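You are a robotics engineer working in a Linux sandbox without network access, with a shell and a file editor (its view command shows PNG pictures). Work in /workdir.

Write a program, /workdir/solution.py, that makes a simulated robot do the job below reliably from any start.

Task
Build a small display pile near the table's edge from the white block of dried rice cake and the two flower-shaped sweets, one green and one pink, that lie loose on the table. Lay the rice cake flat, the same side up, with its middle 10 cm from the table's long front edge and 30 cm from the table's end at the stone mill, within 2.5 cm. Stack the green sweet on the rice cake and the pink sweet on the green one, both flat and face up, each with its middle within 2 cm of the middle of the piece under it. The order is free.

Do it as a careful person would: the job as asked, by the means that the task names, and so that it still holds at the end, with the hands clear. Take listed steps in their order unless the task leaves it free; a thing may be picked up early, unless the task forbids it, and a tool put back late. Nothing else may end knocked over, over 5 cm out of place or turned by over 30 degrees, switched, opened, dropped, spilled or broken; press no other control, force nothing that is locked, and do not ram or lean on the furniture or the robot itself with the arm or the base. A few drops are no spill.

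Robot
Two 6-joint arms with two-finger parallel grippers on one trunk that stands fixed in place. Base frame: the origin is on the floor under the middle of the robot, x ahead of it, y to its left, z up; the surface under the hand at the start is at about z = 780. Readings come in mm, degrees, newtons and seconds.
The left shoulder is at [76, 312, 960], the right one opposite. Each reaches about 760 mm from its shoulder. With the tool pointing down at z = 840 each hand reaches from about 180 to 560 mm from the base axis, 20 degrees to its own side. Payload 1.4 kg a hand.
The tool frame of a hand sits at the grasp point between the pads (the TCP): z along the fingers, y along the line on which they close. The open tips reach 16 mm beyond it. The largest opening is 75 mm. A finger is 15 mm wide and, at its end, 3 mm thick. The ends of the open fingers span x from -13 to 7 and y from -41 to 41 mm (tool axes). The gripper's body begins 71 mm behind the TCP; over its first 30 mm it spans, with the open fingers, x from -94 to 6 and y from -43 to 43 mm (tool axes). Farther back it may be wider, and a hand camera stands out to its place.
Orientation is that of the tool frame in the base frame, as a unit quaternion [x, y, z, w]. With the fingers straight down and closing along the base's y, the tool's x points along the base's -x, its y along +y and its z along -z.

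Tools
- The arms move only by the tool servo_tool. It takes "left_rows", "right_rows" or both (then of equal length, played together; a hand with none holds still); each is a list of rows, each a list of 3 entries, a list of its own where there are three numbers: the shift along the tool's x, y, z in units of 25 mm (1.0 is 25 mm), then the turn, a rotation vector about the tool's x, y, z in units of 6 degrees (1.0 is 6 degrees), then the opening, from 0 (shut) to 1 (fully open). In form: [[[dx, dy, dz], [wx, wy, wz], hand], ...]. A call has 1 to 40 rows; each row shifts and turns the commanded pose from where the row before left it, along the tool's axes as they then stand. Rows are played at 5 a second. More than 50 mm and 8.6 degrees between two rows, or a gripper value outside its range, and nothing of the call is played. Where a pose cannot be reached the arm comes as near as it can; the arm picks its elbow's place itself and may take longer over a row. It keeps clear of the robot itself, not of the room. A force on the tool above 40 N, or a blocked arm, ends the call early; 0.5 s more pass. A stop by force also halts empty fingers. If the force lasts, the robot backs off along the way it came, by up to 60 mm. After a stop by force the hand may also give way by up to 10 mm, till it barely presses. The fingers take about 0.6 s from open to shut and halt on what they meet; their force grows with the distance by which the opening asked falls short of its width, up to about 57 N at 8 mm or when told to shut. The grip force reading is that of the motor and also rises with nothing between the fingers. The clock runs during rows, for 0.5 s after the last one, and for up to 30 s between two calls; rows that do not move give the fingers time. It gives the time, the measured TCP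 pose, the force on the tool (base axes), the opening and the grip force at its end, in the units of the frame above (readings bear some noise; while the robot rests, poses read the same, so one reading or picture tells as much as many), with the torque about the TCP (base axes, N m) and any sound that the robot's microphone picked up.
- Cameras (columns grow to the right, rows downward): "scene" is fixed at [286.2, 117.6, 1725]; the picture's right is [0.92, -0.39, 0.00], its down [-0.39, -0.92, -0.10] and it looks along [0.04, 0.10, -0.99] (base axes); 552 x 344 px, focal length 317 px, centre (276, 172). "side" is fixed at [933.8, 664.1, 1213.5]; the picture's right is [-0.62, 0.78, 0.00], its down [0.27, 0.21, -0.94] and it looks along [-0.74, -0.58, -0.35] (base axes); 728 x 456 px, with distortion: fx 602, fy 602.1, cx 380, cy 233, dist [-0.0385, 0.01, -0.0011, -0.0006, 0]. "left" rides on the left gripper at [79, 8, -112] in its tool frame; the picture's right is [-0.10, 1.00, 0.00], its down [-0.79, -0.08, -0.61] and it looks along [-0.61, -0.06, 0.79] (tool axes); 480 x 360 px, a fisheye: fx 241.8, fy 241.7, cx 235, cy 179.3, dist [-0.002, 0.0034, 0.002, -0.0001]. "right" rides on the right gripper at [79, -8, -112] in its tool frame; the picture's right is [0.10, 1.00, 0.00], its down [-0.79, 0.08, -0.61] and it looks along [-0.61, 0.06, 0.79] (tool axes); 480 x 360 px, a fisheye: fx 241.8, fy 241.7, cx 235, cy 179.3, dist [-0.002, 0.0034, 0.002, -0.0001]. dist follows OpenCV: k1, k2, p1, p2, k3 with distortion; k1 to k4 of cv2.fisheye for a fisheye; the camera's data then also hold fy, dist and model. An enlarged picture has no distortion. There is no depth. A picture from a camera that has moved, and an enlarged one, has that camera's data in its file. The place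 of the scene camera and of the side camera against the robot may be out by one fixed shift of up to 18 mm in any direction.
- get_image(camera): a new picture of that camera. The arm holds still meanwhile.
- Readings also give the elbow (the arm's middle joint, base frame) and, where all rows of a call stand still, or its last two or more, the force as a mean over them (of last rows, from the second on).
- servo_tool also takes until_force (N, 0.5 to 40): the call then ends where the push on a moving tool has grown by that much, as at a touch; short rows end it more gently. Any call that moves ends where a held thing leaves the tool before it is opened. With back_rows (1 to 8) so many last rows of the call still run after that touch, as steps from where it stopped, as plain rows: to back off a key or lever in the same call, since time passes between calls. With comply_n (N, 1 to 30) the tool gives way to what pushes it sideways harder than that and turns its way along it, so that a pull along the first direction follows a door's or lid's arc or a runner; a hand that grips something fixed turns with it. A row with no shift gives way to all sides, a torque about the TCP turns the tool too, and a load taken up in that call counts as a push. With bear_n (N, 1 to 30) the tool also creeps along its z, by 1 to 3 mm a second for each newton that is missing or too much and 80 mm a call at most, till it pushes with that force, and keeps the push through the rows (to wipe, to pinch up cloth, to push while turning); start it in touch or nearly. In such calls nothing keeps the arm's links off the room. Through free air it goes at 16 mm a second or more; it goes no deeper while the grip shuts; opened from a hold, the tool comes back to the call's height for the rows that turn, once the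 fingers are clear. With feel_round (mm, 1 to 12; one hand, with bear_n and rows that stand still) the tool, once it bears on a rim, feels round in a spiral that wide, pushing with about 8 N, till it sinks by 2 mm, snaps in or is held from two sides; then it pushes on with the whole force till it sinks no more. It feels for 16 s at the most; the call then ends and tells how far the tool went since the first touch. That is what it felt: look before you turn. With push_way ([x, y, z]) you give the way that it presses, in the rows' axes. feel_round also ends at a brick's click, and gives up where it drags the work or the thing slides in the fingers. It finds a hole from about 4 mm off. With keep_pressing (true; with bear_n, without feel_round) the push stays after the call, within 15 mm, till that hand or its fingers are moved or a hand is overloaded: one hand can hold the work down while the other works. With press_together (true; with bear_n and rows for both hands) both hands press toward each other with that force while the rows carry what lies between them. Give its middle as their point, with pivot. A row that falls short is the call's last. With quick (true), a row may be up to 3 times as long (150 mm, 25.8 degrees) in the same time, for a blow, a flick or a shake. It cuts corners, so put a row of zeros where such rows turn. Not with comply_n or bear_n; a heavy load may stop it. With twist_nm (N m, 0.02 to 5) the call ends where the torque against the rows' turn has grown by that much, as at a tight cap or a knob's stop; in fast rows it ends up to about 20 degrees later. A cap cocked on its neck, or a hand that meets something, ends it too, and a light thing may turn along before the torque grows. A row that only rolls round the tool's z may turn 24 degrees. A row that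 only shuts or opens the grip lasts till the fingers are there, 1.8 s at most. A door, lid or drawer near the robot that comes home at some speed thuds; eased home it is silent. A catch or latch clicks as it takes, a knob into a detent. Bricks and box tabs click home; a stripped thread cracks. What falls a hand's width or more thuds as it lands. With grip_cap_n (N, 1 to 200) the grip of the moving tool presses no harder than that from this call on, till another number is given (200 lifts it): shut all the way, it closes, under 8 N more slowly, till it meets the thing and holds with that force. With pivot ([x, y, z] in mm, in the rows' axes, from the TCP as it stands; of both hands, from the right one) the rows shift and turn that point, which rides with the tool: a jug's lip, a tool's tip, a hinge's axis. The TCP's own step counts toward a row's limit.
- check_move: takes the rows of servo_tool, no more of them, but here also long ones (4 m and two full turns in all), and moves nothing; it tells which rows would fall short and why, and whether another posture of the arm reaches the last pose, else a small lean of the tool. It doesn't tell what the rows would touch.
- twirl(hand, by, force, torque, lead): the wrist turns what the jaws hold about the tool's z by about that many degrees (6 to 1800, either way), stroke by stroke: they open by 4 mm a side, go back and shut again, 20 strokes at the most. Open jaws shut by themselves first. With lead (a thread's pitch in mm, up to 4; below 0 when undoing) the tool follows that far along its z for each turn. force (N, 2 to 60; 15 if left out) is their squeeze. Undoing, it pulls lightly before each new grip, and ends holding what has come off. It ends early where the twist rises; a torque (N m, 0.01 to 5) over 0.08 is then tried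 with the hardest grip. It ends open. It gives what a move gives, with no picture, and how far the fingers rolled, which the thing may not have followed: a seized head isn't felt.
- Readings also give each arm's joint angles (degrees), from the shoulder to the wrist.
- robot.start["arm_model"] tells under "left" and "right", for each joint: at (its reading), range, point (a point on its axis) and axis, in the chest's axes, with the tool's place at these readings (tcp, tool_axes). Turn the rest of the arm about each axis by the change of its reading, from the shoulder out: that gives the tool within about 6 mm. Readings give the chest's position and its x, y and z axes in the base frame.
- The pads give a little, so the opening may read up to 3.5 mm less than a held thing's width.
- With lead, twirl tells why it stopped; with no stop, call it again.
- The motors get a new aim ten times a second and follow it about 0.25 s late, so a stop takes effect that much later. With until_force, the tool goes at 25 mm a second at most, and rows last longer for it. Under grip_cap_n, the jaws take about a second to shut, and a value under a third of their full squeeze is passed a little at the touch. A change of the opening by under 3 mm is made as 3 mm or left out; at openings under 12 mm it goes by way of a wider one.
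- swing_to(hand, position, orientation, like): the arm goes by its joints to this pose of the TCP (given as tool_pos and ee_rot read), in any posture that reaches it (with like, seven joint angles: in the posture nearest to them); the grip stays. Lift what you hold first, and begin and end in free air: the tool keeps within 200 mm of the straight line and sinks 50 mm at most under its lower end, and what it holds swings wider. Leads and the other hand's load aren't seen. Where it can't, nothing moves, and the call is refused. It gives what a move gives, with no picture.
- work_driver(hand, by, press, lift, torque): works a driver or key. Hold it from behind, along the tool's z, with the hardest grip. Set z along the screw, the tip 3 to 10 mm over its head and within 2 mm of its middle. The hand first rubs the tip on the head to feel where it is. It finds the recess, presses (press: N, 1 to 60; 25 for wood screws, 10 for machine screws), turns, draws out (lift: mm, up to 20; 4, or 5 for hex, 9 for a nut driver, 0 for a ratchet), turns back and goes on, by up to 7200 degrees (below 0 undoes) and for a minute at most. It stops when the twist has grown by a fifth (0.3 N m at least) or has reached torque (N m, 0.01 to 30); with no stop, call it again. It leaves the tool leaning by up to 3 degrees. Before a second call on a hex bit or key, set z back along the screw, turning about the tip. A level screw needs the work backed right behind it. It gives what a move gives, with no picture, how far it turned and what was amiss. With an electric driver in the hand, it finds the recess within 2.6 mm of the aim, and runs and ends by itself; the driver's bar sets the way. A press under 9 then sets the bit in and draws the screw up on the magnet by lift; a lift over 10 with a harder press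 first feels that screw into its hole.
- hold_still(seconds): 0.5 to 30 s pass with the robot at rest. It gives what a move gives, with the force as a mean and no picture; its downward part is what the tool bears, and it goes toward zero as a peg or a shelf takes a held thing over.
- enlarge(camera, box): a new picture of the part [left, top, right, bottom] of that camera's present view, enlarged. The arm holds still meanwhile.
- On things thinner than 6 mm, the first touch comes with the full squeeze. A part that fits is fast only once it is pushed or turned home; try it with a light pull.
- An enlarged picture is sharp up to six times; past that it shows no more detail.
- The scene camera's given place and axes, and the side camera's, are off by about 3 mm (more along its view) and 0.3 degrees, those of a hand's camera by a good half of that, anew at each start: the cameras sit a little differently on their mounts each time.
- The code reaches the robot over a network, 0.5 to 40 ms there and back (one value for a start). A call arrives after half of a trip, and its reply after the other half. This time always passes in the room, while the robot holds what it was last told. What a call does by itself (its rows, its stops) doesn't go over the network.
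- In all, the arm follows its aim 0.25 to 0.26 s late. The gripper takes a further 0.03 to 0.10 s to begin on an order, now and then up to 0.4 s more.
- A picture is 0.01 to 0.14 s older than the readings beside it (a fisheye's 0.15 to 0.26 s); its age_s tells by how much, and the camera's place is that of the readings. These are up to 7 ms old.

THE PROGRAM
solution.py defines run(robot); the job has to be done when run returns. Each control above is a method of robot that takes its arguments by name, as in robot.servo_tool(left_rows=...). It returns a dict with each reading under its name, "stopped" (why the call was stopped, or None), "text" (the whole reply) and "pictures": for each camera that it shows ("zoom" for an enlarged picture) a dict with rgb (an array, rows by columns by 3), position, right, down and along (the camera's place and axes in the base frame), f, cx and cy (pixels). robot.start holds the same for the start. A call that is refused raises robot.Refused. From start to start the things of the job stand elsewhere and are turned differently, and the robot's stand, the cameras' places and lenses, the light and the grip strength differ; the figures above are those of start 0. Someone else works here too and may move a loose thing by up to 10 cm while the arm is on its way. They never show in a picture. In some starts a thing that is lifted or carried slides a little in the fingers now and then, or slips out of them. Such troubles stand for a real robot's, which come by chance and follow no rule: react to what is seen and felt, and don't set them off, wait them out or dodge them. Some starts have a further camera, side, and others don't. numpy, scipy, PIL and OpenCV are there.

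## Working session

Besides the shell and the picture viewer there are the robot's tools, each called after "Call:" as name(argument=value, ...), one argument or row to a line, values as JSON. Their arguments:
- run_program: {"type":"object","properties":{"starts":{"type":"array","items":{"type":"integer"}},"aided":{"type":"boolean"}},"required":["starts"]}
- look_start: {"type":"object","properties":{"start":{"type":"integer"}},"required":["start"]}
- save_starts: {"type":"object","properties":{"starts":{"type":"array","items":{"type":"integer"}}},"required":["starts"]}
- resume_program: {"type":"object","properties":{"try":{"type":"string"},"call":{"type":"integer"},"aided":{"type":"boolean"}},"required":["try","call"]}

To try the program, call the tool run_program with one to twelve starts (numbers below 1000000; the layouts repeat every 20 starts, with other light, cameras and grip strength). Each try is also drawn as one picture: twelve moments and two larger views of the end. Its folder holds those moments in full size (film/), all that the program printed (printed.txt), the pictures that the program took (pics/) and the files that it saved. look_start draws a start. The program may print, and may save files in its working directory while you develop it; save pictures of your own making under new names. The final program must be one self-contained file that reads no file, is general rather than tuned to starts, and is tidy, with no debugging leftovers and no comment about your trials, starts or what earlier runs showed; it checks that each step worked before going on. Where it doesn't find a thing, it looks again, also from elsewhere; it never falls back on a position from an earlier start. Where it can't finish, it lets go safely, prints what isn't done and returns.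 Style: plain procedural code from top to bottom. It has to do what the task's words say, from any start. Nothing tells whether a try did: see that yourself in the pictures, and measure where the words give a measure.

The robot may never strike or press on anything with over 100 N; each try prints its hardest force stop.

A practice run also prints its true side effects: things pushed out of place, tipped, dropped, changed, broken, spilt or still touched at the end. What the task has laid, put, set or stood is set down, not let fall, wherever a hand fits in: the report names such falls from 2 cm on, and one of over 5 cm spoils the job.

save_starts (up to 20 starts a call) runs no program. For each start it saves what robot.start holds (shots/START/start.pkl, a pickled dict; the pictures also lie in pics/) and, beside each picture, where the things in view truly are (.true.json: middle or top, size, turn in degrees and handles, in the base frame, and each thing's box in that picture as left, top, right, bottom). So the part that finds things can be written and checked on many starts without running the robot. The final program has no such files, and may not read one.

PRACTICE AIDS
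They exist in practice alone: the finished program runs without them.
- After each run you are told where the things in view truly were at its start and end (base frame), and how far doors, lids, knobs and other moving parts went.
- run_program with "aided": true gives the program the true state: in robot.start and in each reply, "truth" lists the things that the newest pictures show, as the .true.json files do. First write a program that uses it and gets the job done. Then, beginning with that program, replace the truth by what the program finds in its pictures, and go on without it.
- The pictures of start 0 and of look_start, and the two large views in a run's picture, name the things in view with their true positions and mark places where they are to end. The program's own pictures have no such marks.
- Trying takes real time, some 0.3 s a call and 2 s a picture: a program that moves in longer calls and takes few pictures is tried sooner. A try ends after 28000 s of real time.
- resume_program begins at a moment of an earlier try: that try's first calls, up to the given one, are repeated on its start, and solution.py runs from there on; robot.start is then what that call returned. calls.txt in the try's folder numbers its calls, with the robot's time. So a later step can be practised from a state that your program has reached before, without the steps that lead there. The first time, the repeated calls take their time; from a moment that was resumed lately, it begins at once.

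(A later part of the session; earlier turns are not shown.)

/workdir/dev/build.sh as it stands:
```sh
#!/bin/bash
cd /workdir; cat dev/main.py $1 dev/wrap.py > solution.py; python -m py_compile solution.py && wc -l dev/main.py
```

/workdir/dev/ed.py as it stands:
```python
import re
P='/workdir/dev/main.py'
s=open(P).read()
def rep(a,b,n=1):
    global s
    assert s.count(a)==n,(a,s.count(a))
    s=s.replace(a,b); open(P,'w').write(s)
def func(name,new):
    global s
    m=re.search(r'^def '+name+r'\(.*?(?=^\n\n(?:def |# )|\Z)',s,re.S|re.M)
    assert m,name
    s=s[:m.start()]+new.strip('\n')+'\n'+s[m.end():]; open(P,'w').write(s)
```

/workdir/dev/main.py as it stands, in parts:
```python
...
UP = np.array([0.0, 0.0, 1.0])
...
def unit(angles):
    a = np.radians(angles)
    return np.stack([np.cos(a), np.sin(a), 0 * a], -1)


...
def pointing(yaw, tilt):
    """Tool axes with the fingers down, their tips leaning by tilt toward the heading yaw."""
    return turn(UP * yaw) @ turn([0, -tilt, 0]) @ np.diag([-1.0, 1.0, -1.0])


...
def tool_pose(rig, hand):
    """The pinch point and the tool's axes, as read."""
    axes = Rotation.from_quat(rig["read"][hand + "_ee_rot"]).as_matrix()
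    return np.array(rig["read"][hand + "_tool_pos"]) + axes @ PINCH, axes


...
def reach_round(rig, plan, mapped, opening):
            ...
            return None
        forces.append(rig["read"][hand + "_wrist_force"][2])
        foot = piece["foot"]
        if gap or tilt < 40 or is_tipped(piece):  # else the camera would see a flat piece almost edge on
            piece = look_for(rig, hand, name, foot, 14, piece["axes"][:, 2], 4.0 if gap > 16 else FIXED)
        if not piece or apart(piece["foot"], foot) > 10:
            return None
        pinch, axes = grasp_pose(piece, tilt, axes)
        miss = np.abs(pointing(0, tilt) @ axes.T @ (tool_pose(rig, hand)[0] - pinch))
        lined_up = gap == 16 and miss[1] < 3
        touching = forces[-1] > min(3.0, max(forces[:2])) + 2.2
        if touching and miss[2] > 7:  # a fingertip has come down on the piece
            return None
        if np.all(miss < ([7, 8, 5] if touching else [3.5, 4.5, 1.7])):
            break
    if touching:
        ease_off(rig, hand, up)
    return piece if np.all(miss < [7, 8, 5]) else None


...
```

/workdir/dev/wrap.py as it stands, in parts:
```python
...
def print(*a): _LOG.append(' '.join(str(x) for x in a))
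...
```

```bash
cd /workdir/dev && python - <<'E'
from ed import *
rep('''        miss = np.abs(pointing(0, tilt) @ axes.T @ (tool_pose(rig, hand)[0] - pinch))
        lined_up = gap == 16 and miss[1] < 3
''','''        miss = pointing(0, tilt) @ axes.T @ (tool_pose(rig, hand)[0] - pinch)  # ahead, aside and up
        lined_up = gap == 16 and abs(miss[1]) < 3
''')
rep('''        if np.all(miss < ([7, 8, 5] if touching else [3.5, 4.5, 1.7])):
''','''        if np.all(np.abs(miss) < ([7, 8, 5] if touching else [3.5, 4.5, 1.7])):
''')
rep('''    return piece if np.all(miss < [7, 8, 5]) else None
''','''    return piece if np.all(np.abs(miss) < [7, 8, 9]) and miss[2] < 5 else None
''')
E
python - <<'E'
import sys;sys.path.insert(0,'/workdir/dev')
from main import *
ax=pointing(40,22); print((pointing(0,22)@ax.T@np.array([unit(40.),unit(130.),UP]).T).round(2))
E
cd ..; grep -n "held thing" -B12 -A6 runs/038_start3036/dbg.txt | grep -v enlarge | cut -c1-200; dev/build.sh
```

```text
[[ 1. -0. -0.]
 [-0.  1.  0.]
 [ 0.  0.  1.]]
51-  > find_in cake [406.9 199.4 786.1] up[-4.6  0.5] yaw134 s0.84 c0.01 d0
52-#32 t35.7 l rows5 [391.  183.3 848. ] F[0.2, -1.4, 1.9] w74.9 g0.0 j[27, 14, 0, 121, 29, 120, 68]  
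54-  > find_in cake [406.9 203.1 786.5] up[-4.9  0.7] yaw133 s0.84 c0.03 d0
55-#34 t37.3 l rows4 [400.6 202.1 824.2] F[0.0, -0.1, 2.6] w74.9 g0.1 j[24, 17, 0, 124, 21, 119, 64]  
57-  > find_in cake [405.9 204.6 786.5] up[-4.9  0.9] yaw133 s0.80 c0.04 d0
58-#36 t39.0 l rows5 [400.1 200.6 805.3] F[0.2, -0.1, 1.5] w74.9 g0.1 j[24, 20, 0, 126, 16, 119, 63]  
60-  > find_in cake [405.1 205.1 786.1] up[-4.8  0.9] yaw133 s0.76 c0.03 d0
61-  > reach_round cake [405.1 205.1 786.1] up[-4.8  0.9] yaw133 s0.76 c0.03 d0
62-#38 t42.0 l rows6 [399.2 200.3 804.1] F[-2.6, 0.0, 1.2] w51.1 g3.5 j[24, 20, 0, 126, 16, 118, 63]  
63:#39 t44.4 l rows3 [395.6 201.5 834.1] F[-0.6, 0.2, -0.1] w28.4 g0.2 j[24, 16, 0, 123, 24, 118, 63] stopped in row 3 (left hand): the held thing left the tool; the commanded pose is now the measured
64-  > bring_over None
65-  > carry False
66-#40 t46.0 l rows2 [393.2 203.3 850.8] F[3.4, -3.9, -1.7] w0.0 g0.2 j[23, 14, 0, 121, 29, 118, 63]  
67-#41 t48.5 l rows10 [343.8 220.  937.8] F[-0.4, -0.6, -1.5] w0.0 g0.1 j[16, -14, 0, 130, 32, 90, 0]  
68-#42 t51.3 l rows11 [ 279.   520.3 1002.9] F[-5.5, -7.5, -4.5] w74.9 g0.0 j[-45, 19, 0, 78, 84, 90, 0]  
69-#43 get_image {'camera': 'scene'} 
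991 dev/main.py
```

Call:
run_program(
  starts=[3009,3010,3011,3012,3013,3014,3015,3017,3018,3019,3056,3031],
)

```text
start 3009: the program ran to its end; ended at 191 s after 165 calls; force stops 0; side effects: none; picture: runs/039_start3009/film.png
truly, at the start (base frame, mm): dried rice cake middle [391.0, 187.0, 787.0], turned 42.0 degrees; table front strip top [460.0, 330.0, 780.0], turned -90.0 degrees; pressed sugar sweet middle [550.0, 99.0, 786.0], turned -121.0 degrees; pressed sugar sweet middle [366.0, 88.0, 786.0], turned 117.0 degrees; wooden paddle middle [625.0, 332.0, 784.0], turned -86.0 degrees; teaspoon middle [615.0, 130.0, 787.0], turned -84.0 degrees; kitchen timer dial middle [710.0, 240.0, 828.0], turned to 0.0 degrees (shut 0.0, open 355.0); tin lid middle [705.0, 410.0, 859.0], turned -98.0 degrees; kitchen timer middle [710.0, 240.0, 797.0], turned -90.0 degrees; matcha tin middle [705.0, 410.0, 822.0], turned -98.0 degrees; tin lid middle [680.0, -120.0, 859.0], turned -98.0 degrees
truly, at the end (base frame, mm): dried rice cake middle [421.0, -115.0, 787.0], turned 41.0 degrees; table front strip top [460.0, 330.0, 780.0], turned -90.0 degrees; pressed sugar sweet middle [420.0, -116.0, 801.0], turned -158.0 degrees; pressed sugar sweet middle [420.0, -116.0, 814.0], turned 85.0 degrees
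truly, parts that move: kitchen timer dial turns from 0 (shut) to 355 (open) degrees: 0 at the start, 0 to 0 on the way, 0 at the end; induction plate heat dial turns from 210 (shut) to 0 (open) degrees: 210 at the start, 210 to 210 on the way, 210 at the end
254 lines; The pile is built.

start 3010: the program ran to its end; ended at 174 s after 143 calls; force stops 0; side effects: none; picture: runs/039_start3010/film.png
truly, at the start (base frame, mm): dried rice cake middle [260.0, 99.0, 787.0], turned -34.0 degrees; table front strip top [360.0, 330.0, 780.0], turned -90.0 degrees; pressed sugar sweet middle [375.0, -5.0, 786.0], turned 86.0 degrees; pressed sugar sweet middle [248.0, 20.0, 786.0], turned 172.0 degrees; teaspoon middle [515.0, 130.0, 787.0], turned -84.0 degrees; tin lid middle [580.0, -120.0, 859.0], turned -98.0 degrees; wooden paddle middle [525.0, 332.0, 784.0], turned -86.0 degrees; soybean tin middle [580.0, -120.0, 822.0], turned -98.0 degrees; kitchen timer dial middle [610.0, 240.0, 828.0], turned to 0.0 degrees (shut 0.0, open 355.0); tin lid middle [580.0, -330.0, 859.0], turned -98.0 degrees; kitchen timer middle [610.0, 240.0, 797.0], turned -90.0 degrees; soybean flour tin middle [580.0, -330.0, 822.0], turned -98.0 degrees; induction plate heat dial middle [689.0, 90.0, 817.0], turned to 210.0 degrees (shut 210.0, open 0.0); tin lid middle [605.0, 410.0, 859.0], turned -98.0 degrees; matcha tin middle [605.0, 410.0, 822.0], turned -98.0 degrees
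truly, at the end (base frame, mm): dried rice cake middle [313.0, -110.0, 787.0], turned -73.0 degrees; table front strip top [360.0, 330.0, 780.0], turned -90.0 degrees; pressed sugar sweet middle [316.0, -109.0, 801.0], turned 91.0 degrees; pressed sugar sweet middle [314.0, -109.0, 814.0], turned 159.0 degrees; kitchen scale tare button middle [582.0, 510.0, 799.0], slid to -0.0 (shut 0.0, open 2.0); tin lid middle [605.0, 410.0, 859.0], turned -98.0 degrees; tin lid middle [580.0, -330.0, 859.0], turned -98.0 degrees; matcha tin middle [605.0, 410.0, 822.0], turned -98.0 degrees; wooden paddle middle [525.0, 332.0, 784.0], turned -86.0 degrees; soybean flour tin middle [580.0, -330.0, 822.0], turned -98.0 degrees; kitchen scale middle [665.0, 570.0, 789.0], turned -87.0 degrees
truly, parts that move: kitchen timer dial turns from 0 (shut) to 355 (open) degrees: 0 at the start, 0 to 0 on the way, 0 at the end; induction plate heat dial turns from 210 (shut) to 0 (open) degrees: 210 at the start, 210 to 210 on the way, 210 at the end; kitchen scale tare button slides from 0 (shut) to 2 (open) mm: -0 at the start, -0 to -0 on the way, -0 at the end
218 lines; The pile is built.

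start 3011: the program ran to its end; ended at 140 s after 121 calls; force stops 0; side effects: none; picture: runs/039_start3011/film.png
truly, at the start (base frame, mm): dried rice cake middle [325.0, 133.0, 787.0], turned 91.0 degrees; table front strip top [360.0, 380.0, 780.0], turned -90.0 degrees; pressed sugar sweet middle [375.0, 51.0, 786.0], turned -82.0 degrees; pressed sugar sweet middle [248.0, 38.0, 786.0], turned 133.0 degrees; tin lid middle [580.0, -70.0, 859.0], turned -98.0 degrees; soybean tin middle [580.0, -70.0, 822.0], turned -98.0 degrees; teaspoon middle [515.0, 180.0, 787.0], turned -84.0 degrees; tin lid middle [580.0, -280.0, 859.0], turned -98.0 degrees; soybean flour tin middle [580.0, -280.0, 822.0], turned -98.0 degrees; wooden paddle middle [525.0, 382.0, 784.0], turned -86.0 degrees; kitchen timer dial middle [610.0, 290.0, 828.0], turned to 0.0 degrees (shut 0.0, open 355.0); kitchen timer middle [610.0, 290.0, 797.0], turned -90.0 degrees; small dish middle [708.0, -180.0, 792.0], turned -90.0 degrees; induction plate heat dial middle [689.0, 140.0, 817.0], turned to 210.0 degrees (shut 210.0, open 0.0); tin lid middle [605.0, 460.0, 859.0], turned -98.0 degrees
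truly, at the end (base frame, mm): dried rice cake middle [316.0, -80.0, 787.0], turned 36.0 degrees; table front strip top [360.0, 380.0, 780.0], turned -90.0 degrees; pressed sugar sweet middle [316.0, -81.0, 801.0], turned -125.0 degrees; pressed sugar sweet middle [319.0, -78.0, 814.0], turned 91.0 degrees; tin lid middle [605.0, 460.0, 859.0], turned -98.0 degrees; kitchen scale tare button middle [582.0, 561.0, 799.0], slid to -0.0 (shut 0.0, open 2.0); wooden paddle middle [525.0, 382.0, 784.0], turned -86.0 degrees; matcha tin middle [605.0, 460.0, 822.0], turned -98.0 degrees; tin lid middle [580.0, -280.0, 859.0], turned -98.0 degrees; soybean flour tin middle [580.0, -280.0, 822.0], turned -98.0 degrees; kitchen timer dial middle [610.0, 290.0, 828.0], turned to 0.0 degrees (shut 0.0, open 355.0)
truly, parts that move: kitchen timer dial turns from 0 (shut) to 355 (open) degrees: 0 at the start, 0 to 0 on the way, 0 at the end; induction plate heat dial turns from 210 (shut) to 0 (open) degrees: 210 at the start, 210 to 210 on the way, 210 at the end; kitchen scale tare button slides from 0 (shut) to 2 (open) mm: -0 at the start, -0 to -0 on the way, -0 at the end
186 lines; The pile is built.

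start 3012: the program ran to its end; ended at 193 s after 161 calls; force stops 0; side effects: none; picture: runs/039_start3012/film.png
truly, at the start (base frame, mm): dried rice cake middle [419.0, 202.0, 787.0], turned -102.0 degrees; table front strip top [410.0, 330.0, 780.0], turned -90.0 degrees; pressed sugar sweet middle [533.0, 2.0, 786.0], turned 68.0 degrees; pressed sugar sweet middle [386.0, 6.0, 786.0], turned -39.0 degrees; teaspoon middle [565.0, 130.0, 787.0], turned -84.0 degrees; wooden paddle middle [575.0, 332.0, 784.0], turned -86.0 degrees; tin lid middle [630.0, -120.0, 859.0], turned -98.0 degrees; soybean tin middle [630.0, -120.0, 822.0], turned -98.0 degrees; kitchen timer dial middle [660.0, 240.0, 828.0], turned to 0.0 degrees (shut 0.0, open 355.0); kitchen timer middle [660.0, 240.0, 797.0], turned -90.0 degrees; tin lid middle [655.0, 410.0, 859.0], turned -98.0 degrees; matcha tin middle [655.0, 410.0, 822.0], turned -98.0 degrees; tin lid middle [630.0, -330.0, 859.0], turned -98.0 degrees; soybean flour tin middle [630.0, -330.0, 822.0], turned -98.0 degrees; induction plate heat dial middle [739.0, 90.0, 817.0], turned to 210.0 degrees (shut 210.0, open 0.0); kitchen scale tare button middle [632.0, 510.0, 799.0], slid to -0.0 (shut 0.0, open 2.0)
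truly, at the end (base frame, mm): dried rice cake middle [375.0, -124.0, 787.0], turned -146.0 degrees; table front strip top [410.0, 330.0, 780.0], turned -90.0 degrees; pressed sugar sweet middle [377.0, -128.0, 801.0], turned 55.0 degrees; pressed sugar sweet middle [377.0, -130.0, 814.0], turned -57.0 degrees; kitchen scale tare button middle [632.0, 510.0, 799.0], slid to -0.0 (shut 0.0, open 2.0); tin lid middle [630.0, -330.0, 859.0], turned -98.0 degrees; wooden paddle middle [575.0, 332.0, 784.0], turned -86.0 degrees; soybean flour tin middle [630.0, -330.0, 822.0], turned -98.0 degrees
truly, parts that move: kitchen timer dial turns from 0 (shut) to 355 (open) degrees: 0 at the start, 0 to 0 on the way, 0 at the end; induction plate heat dial turns from 210 (shut) to 0 (open) degrees: 210 at the start, 210 to 210 on the way, 210 at the end; kitchen scale tare button slides from 0 (shut) to 2 (open) mm: -0 at the start, -0 to -0 on the way, -0 at the end
239 lines; The pile is built.

start 3013: the program ran to its end; ended at 200 s after 172 calls; force stops 0; side effects: none; picture: runs/039_start3013/film.png
truly, at the start (base frame, mm): dried rice cake middle [420.0, 22.0, 787.0], turned 16.0 degrees; table front strip top [410.0, 330.0, 780.0], turned -90.0 degrees; pressed sugar sweet middle [500.0, -92.0, 786.0], turned -4.0 degrees; pressed sugar sweet middle [334.0, -57.0, 786.0], turned 100.0 degrees; tin lid middle [630.0, -120.0, 859.0], turned -98.0 degrees; wooden paddle middle [575.0, 332.0, 784.0], turned -86.0 degrees; soybean tin middle [630.0, -120.0, 822.0], turned -98.0 degrees; tin lid middle [655.0, 410.0, 859.0], turned -98.0 degrees; tin lid middle [630.0, -330.0, 859.0], turned -98.0 degrees; kitchen scale tare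 button middle [632.0, 510.0, 799.0], slid to -0.0 (shut 0.0, open 2.0); matcha tin middle [655.0, 410.0, 822.0], turned -98.0 degrees; soybean flour tin middle [630.0, -330.0, 822.0], turned -98.0 degrees; teaspoon middle [565.0, 130.0, 787.0], turned -84.0 degrees
truly, at the end (base frame, mm): dried rice cake middle [364.0, -121.0, 787.0], turned 34.0 degrees; table front strip top [410.0, 330.0, 780.0], turned -90.0 degrees; pressed sugar sweet middle [362.0, -121.0, 801.0], turned -21.0 degrees; pressed sugar sweet middle [364.0, -118.0, 814.0], turned 50.0 degrees; kitchen scale tare button middle [632.0, 510.0, 799.0], slid to -0.0 (shut 0.0, open 2.0); tin lid middle [655.0, 410.0, 859.0], turned -98.0 degrees; tin lid middle [630.0, -330.0, 859.0], turned -98.0 degrees; wooden paddle middle [575.0, 332.0, 784.0], turned -86.0 degrees; matcha tin middle [655.0, 410.0, 822.0], turned -98.0 degrees; soybean flour tin middle [630.0, -330.0, 822.0], turned -98.0 degrees
truly, parts that move: kitchen scale tare button slides from 0 (shut) to 2 (open) mm: -0 at the start, -0 to -0 on the way, -0 at the end; induction plate heat dial turns from 210 (shut) to 0 (open) degrees: 210 at the start, 210 to 210 on the way, 210 at the end; kitchen timer dial turns from 0 (shut) to 355 (open) degrees: 0 at the start, 0 to 0 on the way, 0 at the end
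262 lines; The pile is built.

start 3014: the program ran to its end; ended at 147 s after 123 calls; force stops 0; side effects: none; picture: runs/039_start3014/film.png
truly, at the start (base frame, mm): dried rice cake middle [316.0, 127.0, 787.0], turned 131.0 degrees; table front strip top [410.0, 280.0, 780.0], turned -90.0 degrees; pressed sugar sweet middle [510.0, -32.0, 786.0], turned 97.0 degrees; pressed sugar sweet middle [361.0, 27.0, 786.0], turned 79.0 degrees; teaspoon middle [565.0, 80.0, 787.0], turned -84.0 degrees; wooden paddle middle [575.0, 282.0, 784.0], turned -86.0 degrees; kitchen timer dial middle [660.0, 190.0, 828.0], turned to 0.0 degrees (shut 0.0, open 355.0); kitchen timer middle [660.0, 190.0, 797.0], turned -90.0 degrees; tin lid middle [630.0, -170.0, 859.0], turned -98.0 degrees; soybean tin middle [630.0, -170.0, 822.0], turned -98.0 degrees; tin lid middle [655.0, 360.0, 859.0], turned -98.0 degrees; matcha tin middle [655.0, 360.0, 822.0], turned -98.0 degrees; induction plate heat dial middle [739.0, 40.0, 817.0], turned to 210.0 degrees (shut 210.0, open 0.0); tin lid middle [630.0, -380.0, 859.0], turned -98.0 degrees; kitchen scale tare button middle [632.0, 460.0, 799.0], slid to -0.0 (shut 0.0, open 2.0); soybean flour tin middle [630.0, -380.0, 822.0], turned -98.0 degrees
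truly, at the end (base frame, mm): dried rice cake middle [371.0, -179.0, 787.0], turned 100.0 degrees; table front strip top [410.0, 280.0, 780.0], turned -90.0 degrees; pressed sugar sweet middle [368.0, -178.0, 801.0], turned 81.0 degrees; pressed sugar sweet middle [368.0, -179.0, 814.0], turned 47.0 degrees; tin lid middle [630.0, -380.0, 859.0], turned -98.0 degrees; kitchen scale tare button middle [632.0, 460.0, 799.0], slid to -0.0 (shut 0.0, open 2.0); soybean flour tin middle [630.0, -380.0, 822.0], turned -98.0 degrees; tin lid middle [655.0, 360.0, 859.0], turned -98.0 degrees; matcha tin middle [655.0, 360.0, 822.0], turned -98.0 degrees; wooden paddle middle [575.0, 282.0, 784.0], turned -86.0 degrees
truly, parts that move: kitchen timer dial turns from 0 (shut) to 355 (open) degrees: 0 at the start, 0 to 0 on the way, 0 at the end; induction plate heat dial turns from 210 (shut) to 0 (open) degrees: 210 at the start, 210 to 210 on the way, 210 at the end; kitchen scale tare button slides from 0 (shut) to 2 (open) mm: -0 at the start, -0 to -0 on the way, -0 at the end
185 lines; The pile is built.

start 3015: the program ran to its end; ended at 129 s after 110 calls; force stops 0; side effects: none; picture: runs/039_start3015/film.png
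truly, at the start (base frame, mm): dried rice cake middle [407.0, 151.0, 787.0], turned 59.0 degrees; table front strip top [360.0, 330.0, 780.0], turned -90.0 degrees; pressed sugar sweet middle [467.0, -80.0, 786.0], turned 37.0 degrees; pressed sugar sweet middle [269.0, 16.0, 786.0], turned -159.0 degrees; tin lid middle [580.0, -120.0, 859.0], turned -98.0 degrees; soybean tin middle [580.0, -120.0, 822.0], turned -98.0 degrees; tin lid middle [580.0, -330.0, 859.0], turned -98.0 degrees; teaspoon middle [515.0, 130.0, 787.0], turned -84.0 degrees; wooden paddle middle [525.0, 332.0, 784.0], turned -86.0 degrees; tin lid middle [605.0, 410.0, 859.0], turned -98.0 degrees; kitchen scale tare button middle [582.0, 510.0, 799.0], slid to -0.0 (shut 0.0, open 2.0); soybean flour tin middle [580.0, -330.0, 822.0], turned -98.0 degrees; matcha tin middle [605.0, 410.0, 822.0], turned -98.0 degrees; kitchen timer dial middle [610.0, 240.0, 828.0], turned to 0.0 degrees (shut 0.0, open 355.0); small dish middle [708.0, -230.0, 792.0], turned -90.0 degrees; kitchen timer middle [610.0, 240.0, 797.0], turned -90.0 degrees
truly, at the end (base frame, mm): dried rice cake middle [326.0, -117.0, 787.0], turned 32.0 degrees; table front strip top [360.0, 330.0, 780.0], turned -90.0 degrees; pressed sugar sweet middle [326.0, -116.0, 801.0], turned 20.0 degrees; pressed sugar sweet middle [329.0, -113.0, 814.0], turned 162.0 degrees; kitchen scale tare button middle [582.0, 510.0, 799.0], slid to -0.0 (shut 0.0, open 2.0); tin lid middle [580.0, -330.0, 859.0], turned -98.0 degrees; tin lid middle [605.0, 410.0, 859.0], turned -98.0 degrees; soybean flour tin middle [580.0, -330.0, 822.0], turned -98.0 degrees; matcha tin middle [605.0, 410.0, 822.0], turned -98.0 degrees; wooden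 paddle middle [525.0, 332.0, 784.0], turned -86.0 degrees; kitchen scale middle [665.0, 570.0, 789.0], turned -87.0 degrees
truly, parts that move: kitchen scale tare button slides from 0 (shut) to 2 (open) mm: -0 at the start, -0 to -0 on the way, -0 at the end; kitchen timer dial turns from 0 (shut) to 355 (open) degrees: 0 at the start, 0 to 0 on the way, 0 at the end; induction plate heat dial turns from 210 (shut) to 0 (open) degrees: 210 at the start, 210 to 210 on the way, 210 at the end
172 lines; The pile is built.

start 3017: the program ran to its end; ended at 189 s after 156 calls; force stops 0; side effects: none; picture: runs/039_start3017/film.png
truly, at the start (base frame, mm): dried rice cake middle [257.0, 144.0, 787.0], turned -81.0 degrees; table front strip top [360.0, 280.0, 780.0], turned -90.0 degrees; pressed sugar sweet middle [419.0, -1.0, 786.0], turned 132.0 degrees; pressed sugar sweet middle [277.0, 58.0, 786.0], turned -104.0 degrees; wooden paddle middle [525.0, 282.0, 784.0], turned -86.0 degrees; teaspoon middle [515.0, 80.0, 787.0], turned -84.0 degrees; kitchen timer dial middle [610.0, 190.0, 828.0], turned to 0.0 degrees (shut 0.0, open 355.0); kitchen timer middle [610.0, 190.0, 797.0], turned -90.0 degrees; tin lid middle [605.0, 360.0, 859.0], turned -98.0 degrees; tin lid middle [580.0, -170.0, 859.0], turned -98.0 degrees; matcha tin middle [605.0, 360.0, 822.0], turned -98.0 degrees; soybean tin middle [580.0, -170.0, 822.0], turned -98.0 degrees; kitchen scale tare button middle [582.0, 460.0, 799.0], slid to -0.0 (shut 0.0, open 2.0); induction plate heat dial middle [689.0, 40.0, 817.0], turned to 210.0 degrees (shut 210.0, open 0.0); tin lid middle [580.0, -380.0, 859.0], turned -98.0 degrees; soybean flour tin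 middle [580.0, -380.0, 822.0], turned -98.0 degrees
truly, at the end (base frame, mm): dried rice cake middle [316.0, -167.0, 787.0], turned -75.0 degrees; table front strip top [360.0, 280.0, 780.0], turned -90.0 degrees; pressed sugar sweet middle [316.0, -167.0, 801.0], turned 123.0 degrees; pressed sugar sweet middle [313.0, -165.0, 814.0], turned -134.0 degrees; tin lid middle [580.0, -380.0, 859.0], turned -98.0 degrees; kitchen scale tare button middle [582.0, 460.0, 799.0], slid to -0.0 (shut 0.0, open 2.0); soybean flour tin middle [580.0, -380.0, 822.0], turned -98.0 degrees; tin lid middle [605.0, 360.0, 859.0], turned -98.0 degrees; matcha tin middle [605.0, 360.0, 822.0], turned -98.0 degrees; wooden paddle middle [525.0, 282.0, 784.0], turned -86.0 degrees; kitchen scale middle [665.0, 520.0, 789.0], turned -87.0 degrees
truly, parts that move: kitchen timer dial turns from 0 (shut) to 355 (open) degrees: 0 at the start, 0 to 0 on the way, 0 at the end; kitchen scale tare button slides from 0 (shut) to 2 (open) mm: -0 at the start, -0 to -0 on the way, -0 at the end; induction plate heat dial turns from 210 (shut) to 0 (open) degrees: 210 at the start, 210 to 210 on the way, 210 at the end
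239 lines; The pile is built.

start 3018: the program ran to its end; ended at 196 s after 158 calls; force stops 0; side effects: none; picture: runs/039_start3018/film.png
truly, at the start (base frame, mm): dried rice cake middle [386.0, 186.0, 787.0], turned -26.0 degrees; table front strip top [410.0, 330.0, 780.0], turned -90.0 degrees; pressed sugar sweet middle [426.0, 95.0, 786.0], turned 137.0 degrees; pressed sugar sweet middle [301.0, 87.0, 786.0], turned -114.0 degrees; wooden paddle middle [575.0, 332.0, 784.0], turned -86.0 degrees; teaspoon middle [565.0, 130.0, 787.0], turned -84.0 degrees; kitchen timer dial middle [660.0, 240.0, 828.0], turned to 0.0 degrees (shut 0.0, open 355.0); kitchen timer middle [660.0, 240.0, 797.0], turned -90.0 degrees; tin lid middle [655.0, 410.0, 859.0], turned -98.0 degrees; matcha tin middle [655.0, 410.0, 822.0], turned -98.0 degrees; tin lid middle [630.0, -120.0, 859.0], turned -98.0 degrees; soybean tin middle [630.0, -120.0, 822.0], turned -98.0 degrees; induction plate heat dial middle [739.0, 90.0, 817.0], turned to 210.0 degrees (shut 210.0, open 0.0); kitchen scale tare button middle [632.0, 510.0, 799.0], slid to -0.0 (shut 0.0, open 2.0)
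truly, at the end (base frame, mm): dried rice cake middle [368.0, -121.0, 787.0], turned -143.0 degrees; table front strip top [410.0, 330.0, 780.0], turned -90.0 degrees; pressed sugar sweet middle [369.0, -116.0, 801.0], turned 132.0 degrees; pressed sugar sweet middle [365.0, -118.0, 814.0], turned -165.0 degrees; kitchen scale tare button middle [632.0, 510.0, 799.0], slid to -0.0 (shut 0.0, open 2.0); tin lid middle [655.0, 410.0, 859.0], turned -98.0 degrees; tin lid middle [630.0, -330.0, 859.0], turned -98.0 degrees; wooden paddle middle [575.0, 332.0, 784.0], turned -86.0 degrees; matcha tin middle [655.0, 410.0, 822.0], turned -98.0 degrees; soybean flour tin middle [630.0, -330.0, 822.0], turned -98.0 degrees
truly, parts that move: kitchen timer dial turns from 0 (shut) to 355 (open) degrees: 0 at the start, 0 to 0 on the way, 0 at the end; induction plate heat dial turns from 210 (shut) to 0 (open) degrees: 210 at the start, 210 to 210 on the way, 210 at the end; kitchen scale tare button slides from 0 (shut) to 2 (open) mm: -0 at the start, -0 to -0 on the way, -0 at the end
231 lines; The pile is built.

start 3019: the program ran to its end; ended at 167 s after 141 calls; force stops 0; side effects: none; picture: runs/039_start3019/film.png
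truly, at the start (base frame, mm): dried rice cake middle [321.0, 224.0, 787.0], turned 19.0 degrees; table front strip top [410.0, 380.0, 780.0], turned -90.0 degrees; pressed sugar sweet middle [396.0, 31.0, 786.0], turned -105.0 degrees; pressed sugar sweet middle [316.0, 4.0, 786.0], turned -121.0 degrees; teaspoon middle [565.0, 180.0, 787.0], turned -84.0 degrees; tin lid middle [630.0, -70.0, 859.0], turned -98.0 degrees; wooden paddle middle [575.0, 382.0, 784.0], turned -86.0 degrees; soybean tin middle [630.0, -70.0, 822.0], turned -98.0 degrees; kitchen timer dial middle [660.0, 290.0, 828.0], turned to 0.0 degrees (shut 0.0, open 355.0); kitchen timer middle [660.0, 290.0, 797.0], turned -90.0 degrees; tin lid middle [630.0, -280.0, 859.0], turned -98.0 degrees; soybean flour tin middle [630.0, -280.0, 822.0], turned -98.0 degrees; induction plate heat dial middle [739.0, 140.0, 817.0], turned to 210.0 degrees (shut 210.0, open 0.0); tin lid middle [655.0, 460.0, 859.0], turned -98.0 degrees; matcha tin middle [655.0, 460.0, 822.0], turned -98.0 degrees
truly, at the end (base frame, mm): dried rice cake middle [371.0, -59.0, 787.0], turned 38.0 degrees; table front strip top [410.0, 380.0, 780.0], turned -90.0 degrees; pressed sugar sweet middle [369.0, -58.0, 801.0], turned -125.0 degrees; pressed sugar sweet middle [371.0, -55.0, 814.0], turned -162.0 degrees; wooden paddle middle [575.0, 382.0, 784.0], turned -86.0 degrees; tin lid middle [655.0, 460.0, 859.0], turned -98.0 degrees; kitchen scale tare button middle [632.0, 560.0, 799.0], slid to -0.0 (shut 0.0, open 2.0); matcha tin middle [655.0, 460.0, 822.0], turned -98.0 degrees; tin lid middle [630.0, -280.0, 859.0], turned -98.0 degrees
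truly, parts that move: kitchen timer dial turns from 0 (shut) to 355 (open) degrees: 0 at the start, 0 to 0 on the way, 0 at the end; induction plate heat dial turns from 210 (shut) to 0 (open) degrees: 210 at the start, 210 to 210 on the way, 210 at the end; kitchen scale tare button slides from 0 (shut) to 2 (open) mm: -0 at the start, -0 to -0 on the way, -0 at the end
216 lines; The pile is built.

start 3056: the program ran to its end; ended at 188 s after 159 calls; force stops 0; side effects: none; picture: runs/039_start3056/film.png
truly, at the start (base frame, mm): dried rice cake middle [403.0, 211.0, 787.0], turned 133.0 degrees; table front strip top [460.0, 330.0, 780.0], turned -90.0 degrees; pressed sugar sweet middle [472.0, 80.0, 786.0], turned 56.0 degrees; pressed sugar sweet middle [415.0, 99.0, 786.0], turned -119.0 degrees; teaspoon middle [615.0, 130.0, 787.0], turned -84.0 degrees; wooden paddle middle [625.0, 332.0, 784.0], turned -86.0 degrees; tin lid middle [680.0, -120.0, 859.0], turned -98.0 degrees; kitchen timer dial middle [710.0, 240.0, 828.0], turned to 0.0 degrees (shut 0.0, open 355.0); soybean tin middle [680.0, -120.0, 822.0], turned -98.0 degrees; kitchen timer middle [710.0, 240.0, 797.0], turned -90.0 degrees; tin lid middle [705.0, 410.0, 859.0], turned -98.0 degrees; tin lid middle [680.0, -330.0, 859.0], turned -98.0 degrees; matcha tin middle [705.0, 410.0, 822.0], turned -98.0 degrees; soybean flour tin middle [680.0, -330.0, 822.0], turned -98.0 degrees
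truly, at the end (base frame, mm): dried rice cake middle [423.0, -115.0, 787.0], turned 43.0 degrees; table front strip top [460.0, 330.0, 780.0], turned -90.0 degrees; pressed sugar sweet middle [423.0, -114.0, 801.0], turned 24.0 degrees; pressed sugar sweet middle [421.0, -113.0, 814.0], turned -166.0 degrees; kitchen scale tare button middle [682.0, 511.0, 799.0], slid to -0.0 (shut 0.0, open 2.0)
truly, parts that move: kitchen timer dial turns from 0 (shut) to 355 (open) degrees: 0 at the start, 0 to 0 on the way, 0 at the end; kitchen scale tare button slides from 0 (shut) to 2 (open) mm: -0 at the start, -0 to -0 on the way, -0 at the end; induction plate heat dial turns from 210 (shut) to 0 (open) degrees: 210 at the start, 210 to 210 on the way, 210 at the end
246 lines; The pile is built.

start 3031: the program ran to its end; ended at 148 s after 130 calls; force stops 0; side effects: none; picture: runs/039_start3031/film.png
truly, at the start (base frame, mm): dried rice cake middle [325.0, 133.0, 787.0], turned 91.0 degrees; table front strip top [360.0, 380.0, 780.0], turned -90.0 degrees; pressed sugar sweet middle [375.0, 51.0, 786.0], turned -82.0 degrees; pressed sugar sweet middle [248.0, 38.0, 786.0], turned 133.0 degrees; teaspoon middle [515.0, 180.0, 787.0], turned -84.0 degrees; tin lid middle [580.0, -70.0, 859.0], turned -98.0 degrees; soybean tin middle [580.0, -70.0, 822.0], turned -98.0 degrees; wooden paddle middle [525.0, 382.0, 784.0], turned -86.0 degrees; kitchen timer middle [610.0, 290.0, 797.0], turned -90.0 degrees; tin lid middle [580.0, -280.0, 859.0], turned -98.0 degrees; soybean flour tin middle [580.0, -280.0, 822.0], turned -98.0 degrees; induction plate heat dial middle [689.0, 140.0, 817.0], turned to 210.0 degrees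 (shut 210.0, open 0.0)
truly, at the end (base frame, mm): dried rice cake middle [318.0, -82.0, 787.0], turned 35.0 degrees; table front strip top [360.0, 380.0, 780.0], turned -90.0 degrees; pressed sugar sweet middle [320.0, -83.0, 801.0], turned -124.0 degrees; pressed sugar sweet middle [322.0, -80.0, 814.0], turned 128.0 degrees; tin lid middle [605.0, 460.0, 859.0], turned -98.0 degrees; kitchen scale tare button middle [582.0, 561.0, 799.0], slid to -0.0 (shut 0.0, open 2.0); wooden paddle middle [525.0, 382.0, 784.0], turned -86.0 degrees; matcha tin middle [605.0, 460.0, 822.0], turned -98.0 degrees; tin lid middle [580.0, -280.0, 859.0], turned -98.0 degrees; soybean flour tin middle [580.0, -280.0, 822.0], turned -98.0 degrees
truly, parts that move: induction plate heat dial turns from 210 (shut) to 0 (open) degrees: 210 at the start, 210 to 210 on the way, 210 at the end; kitchen scale tare button slides from 0 (shut) to 2 (open) mm: -0 at the start, -0 to -0 on the way, -0 at the end
195 lines; The pile is built.
```

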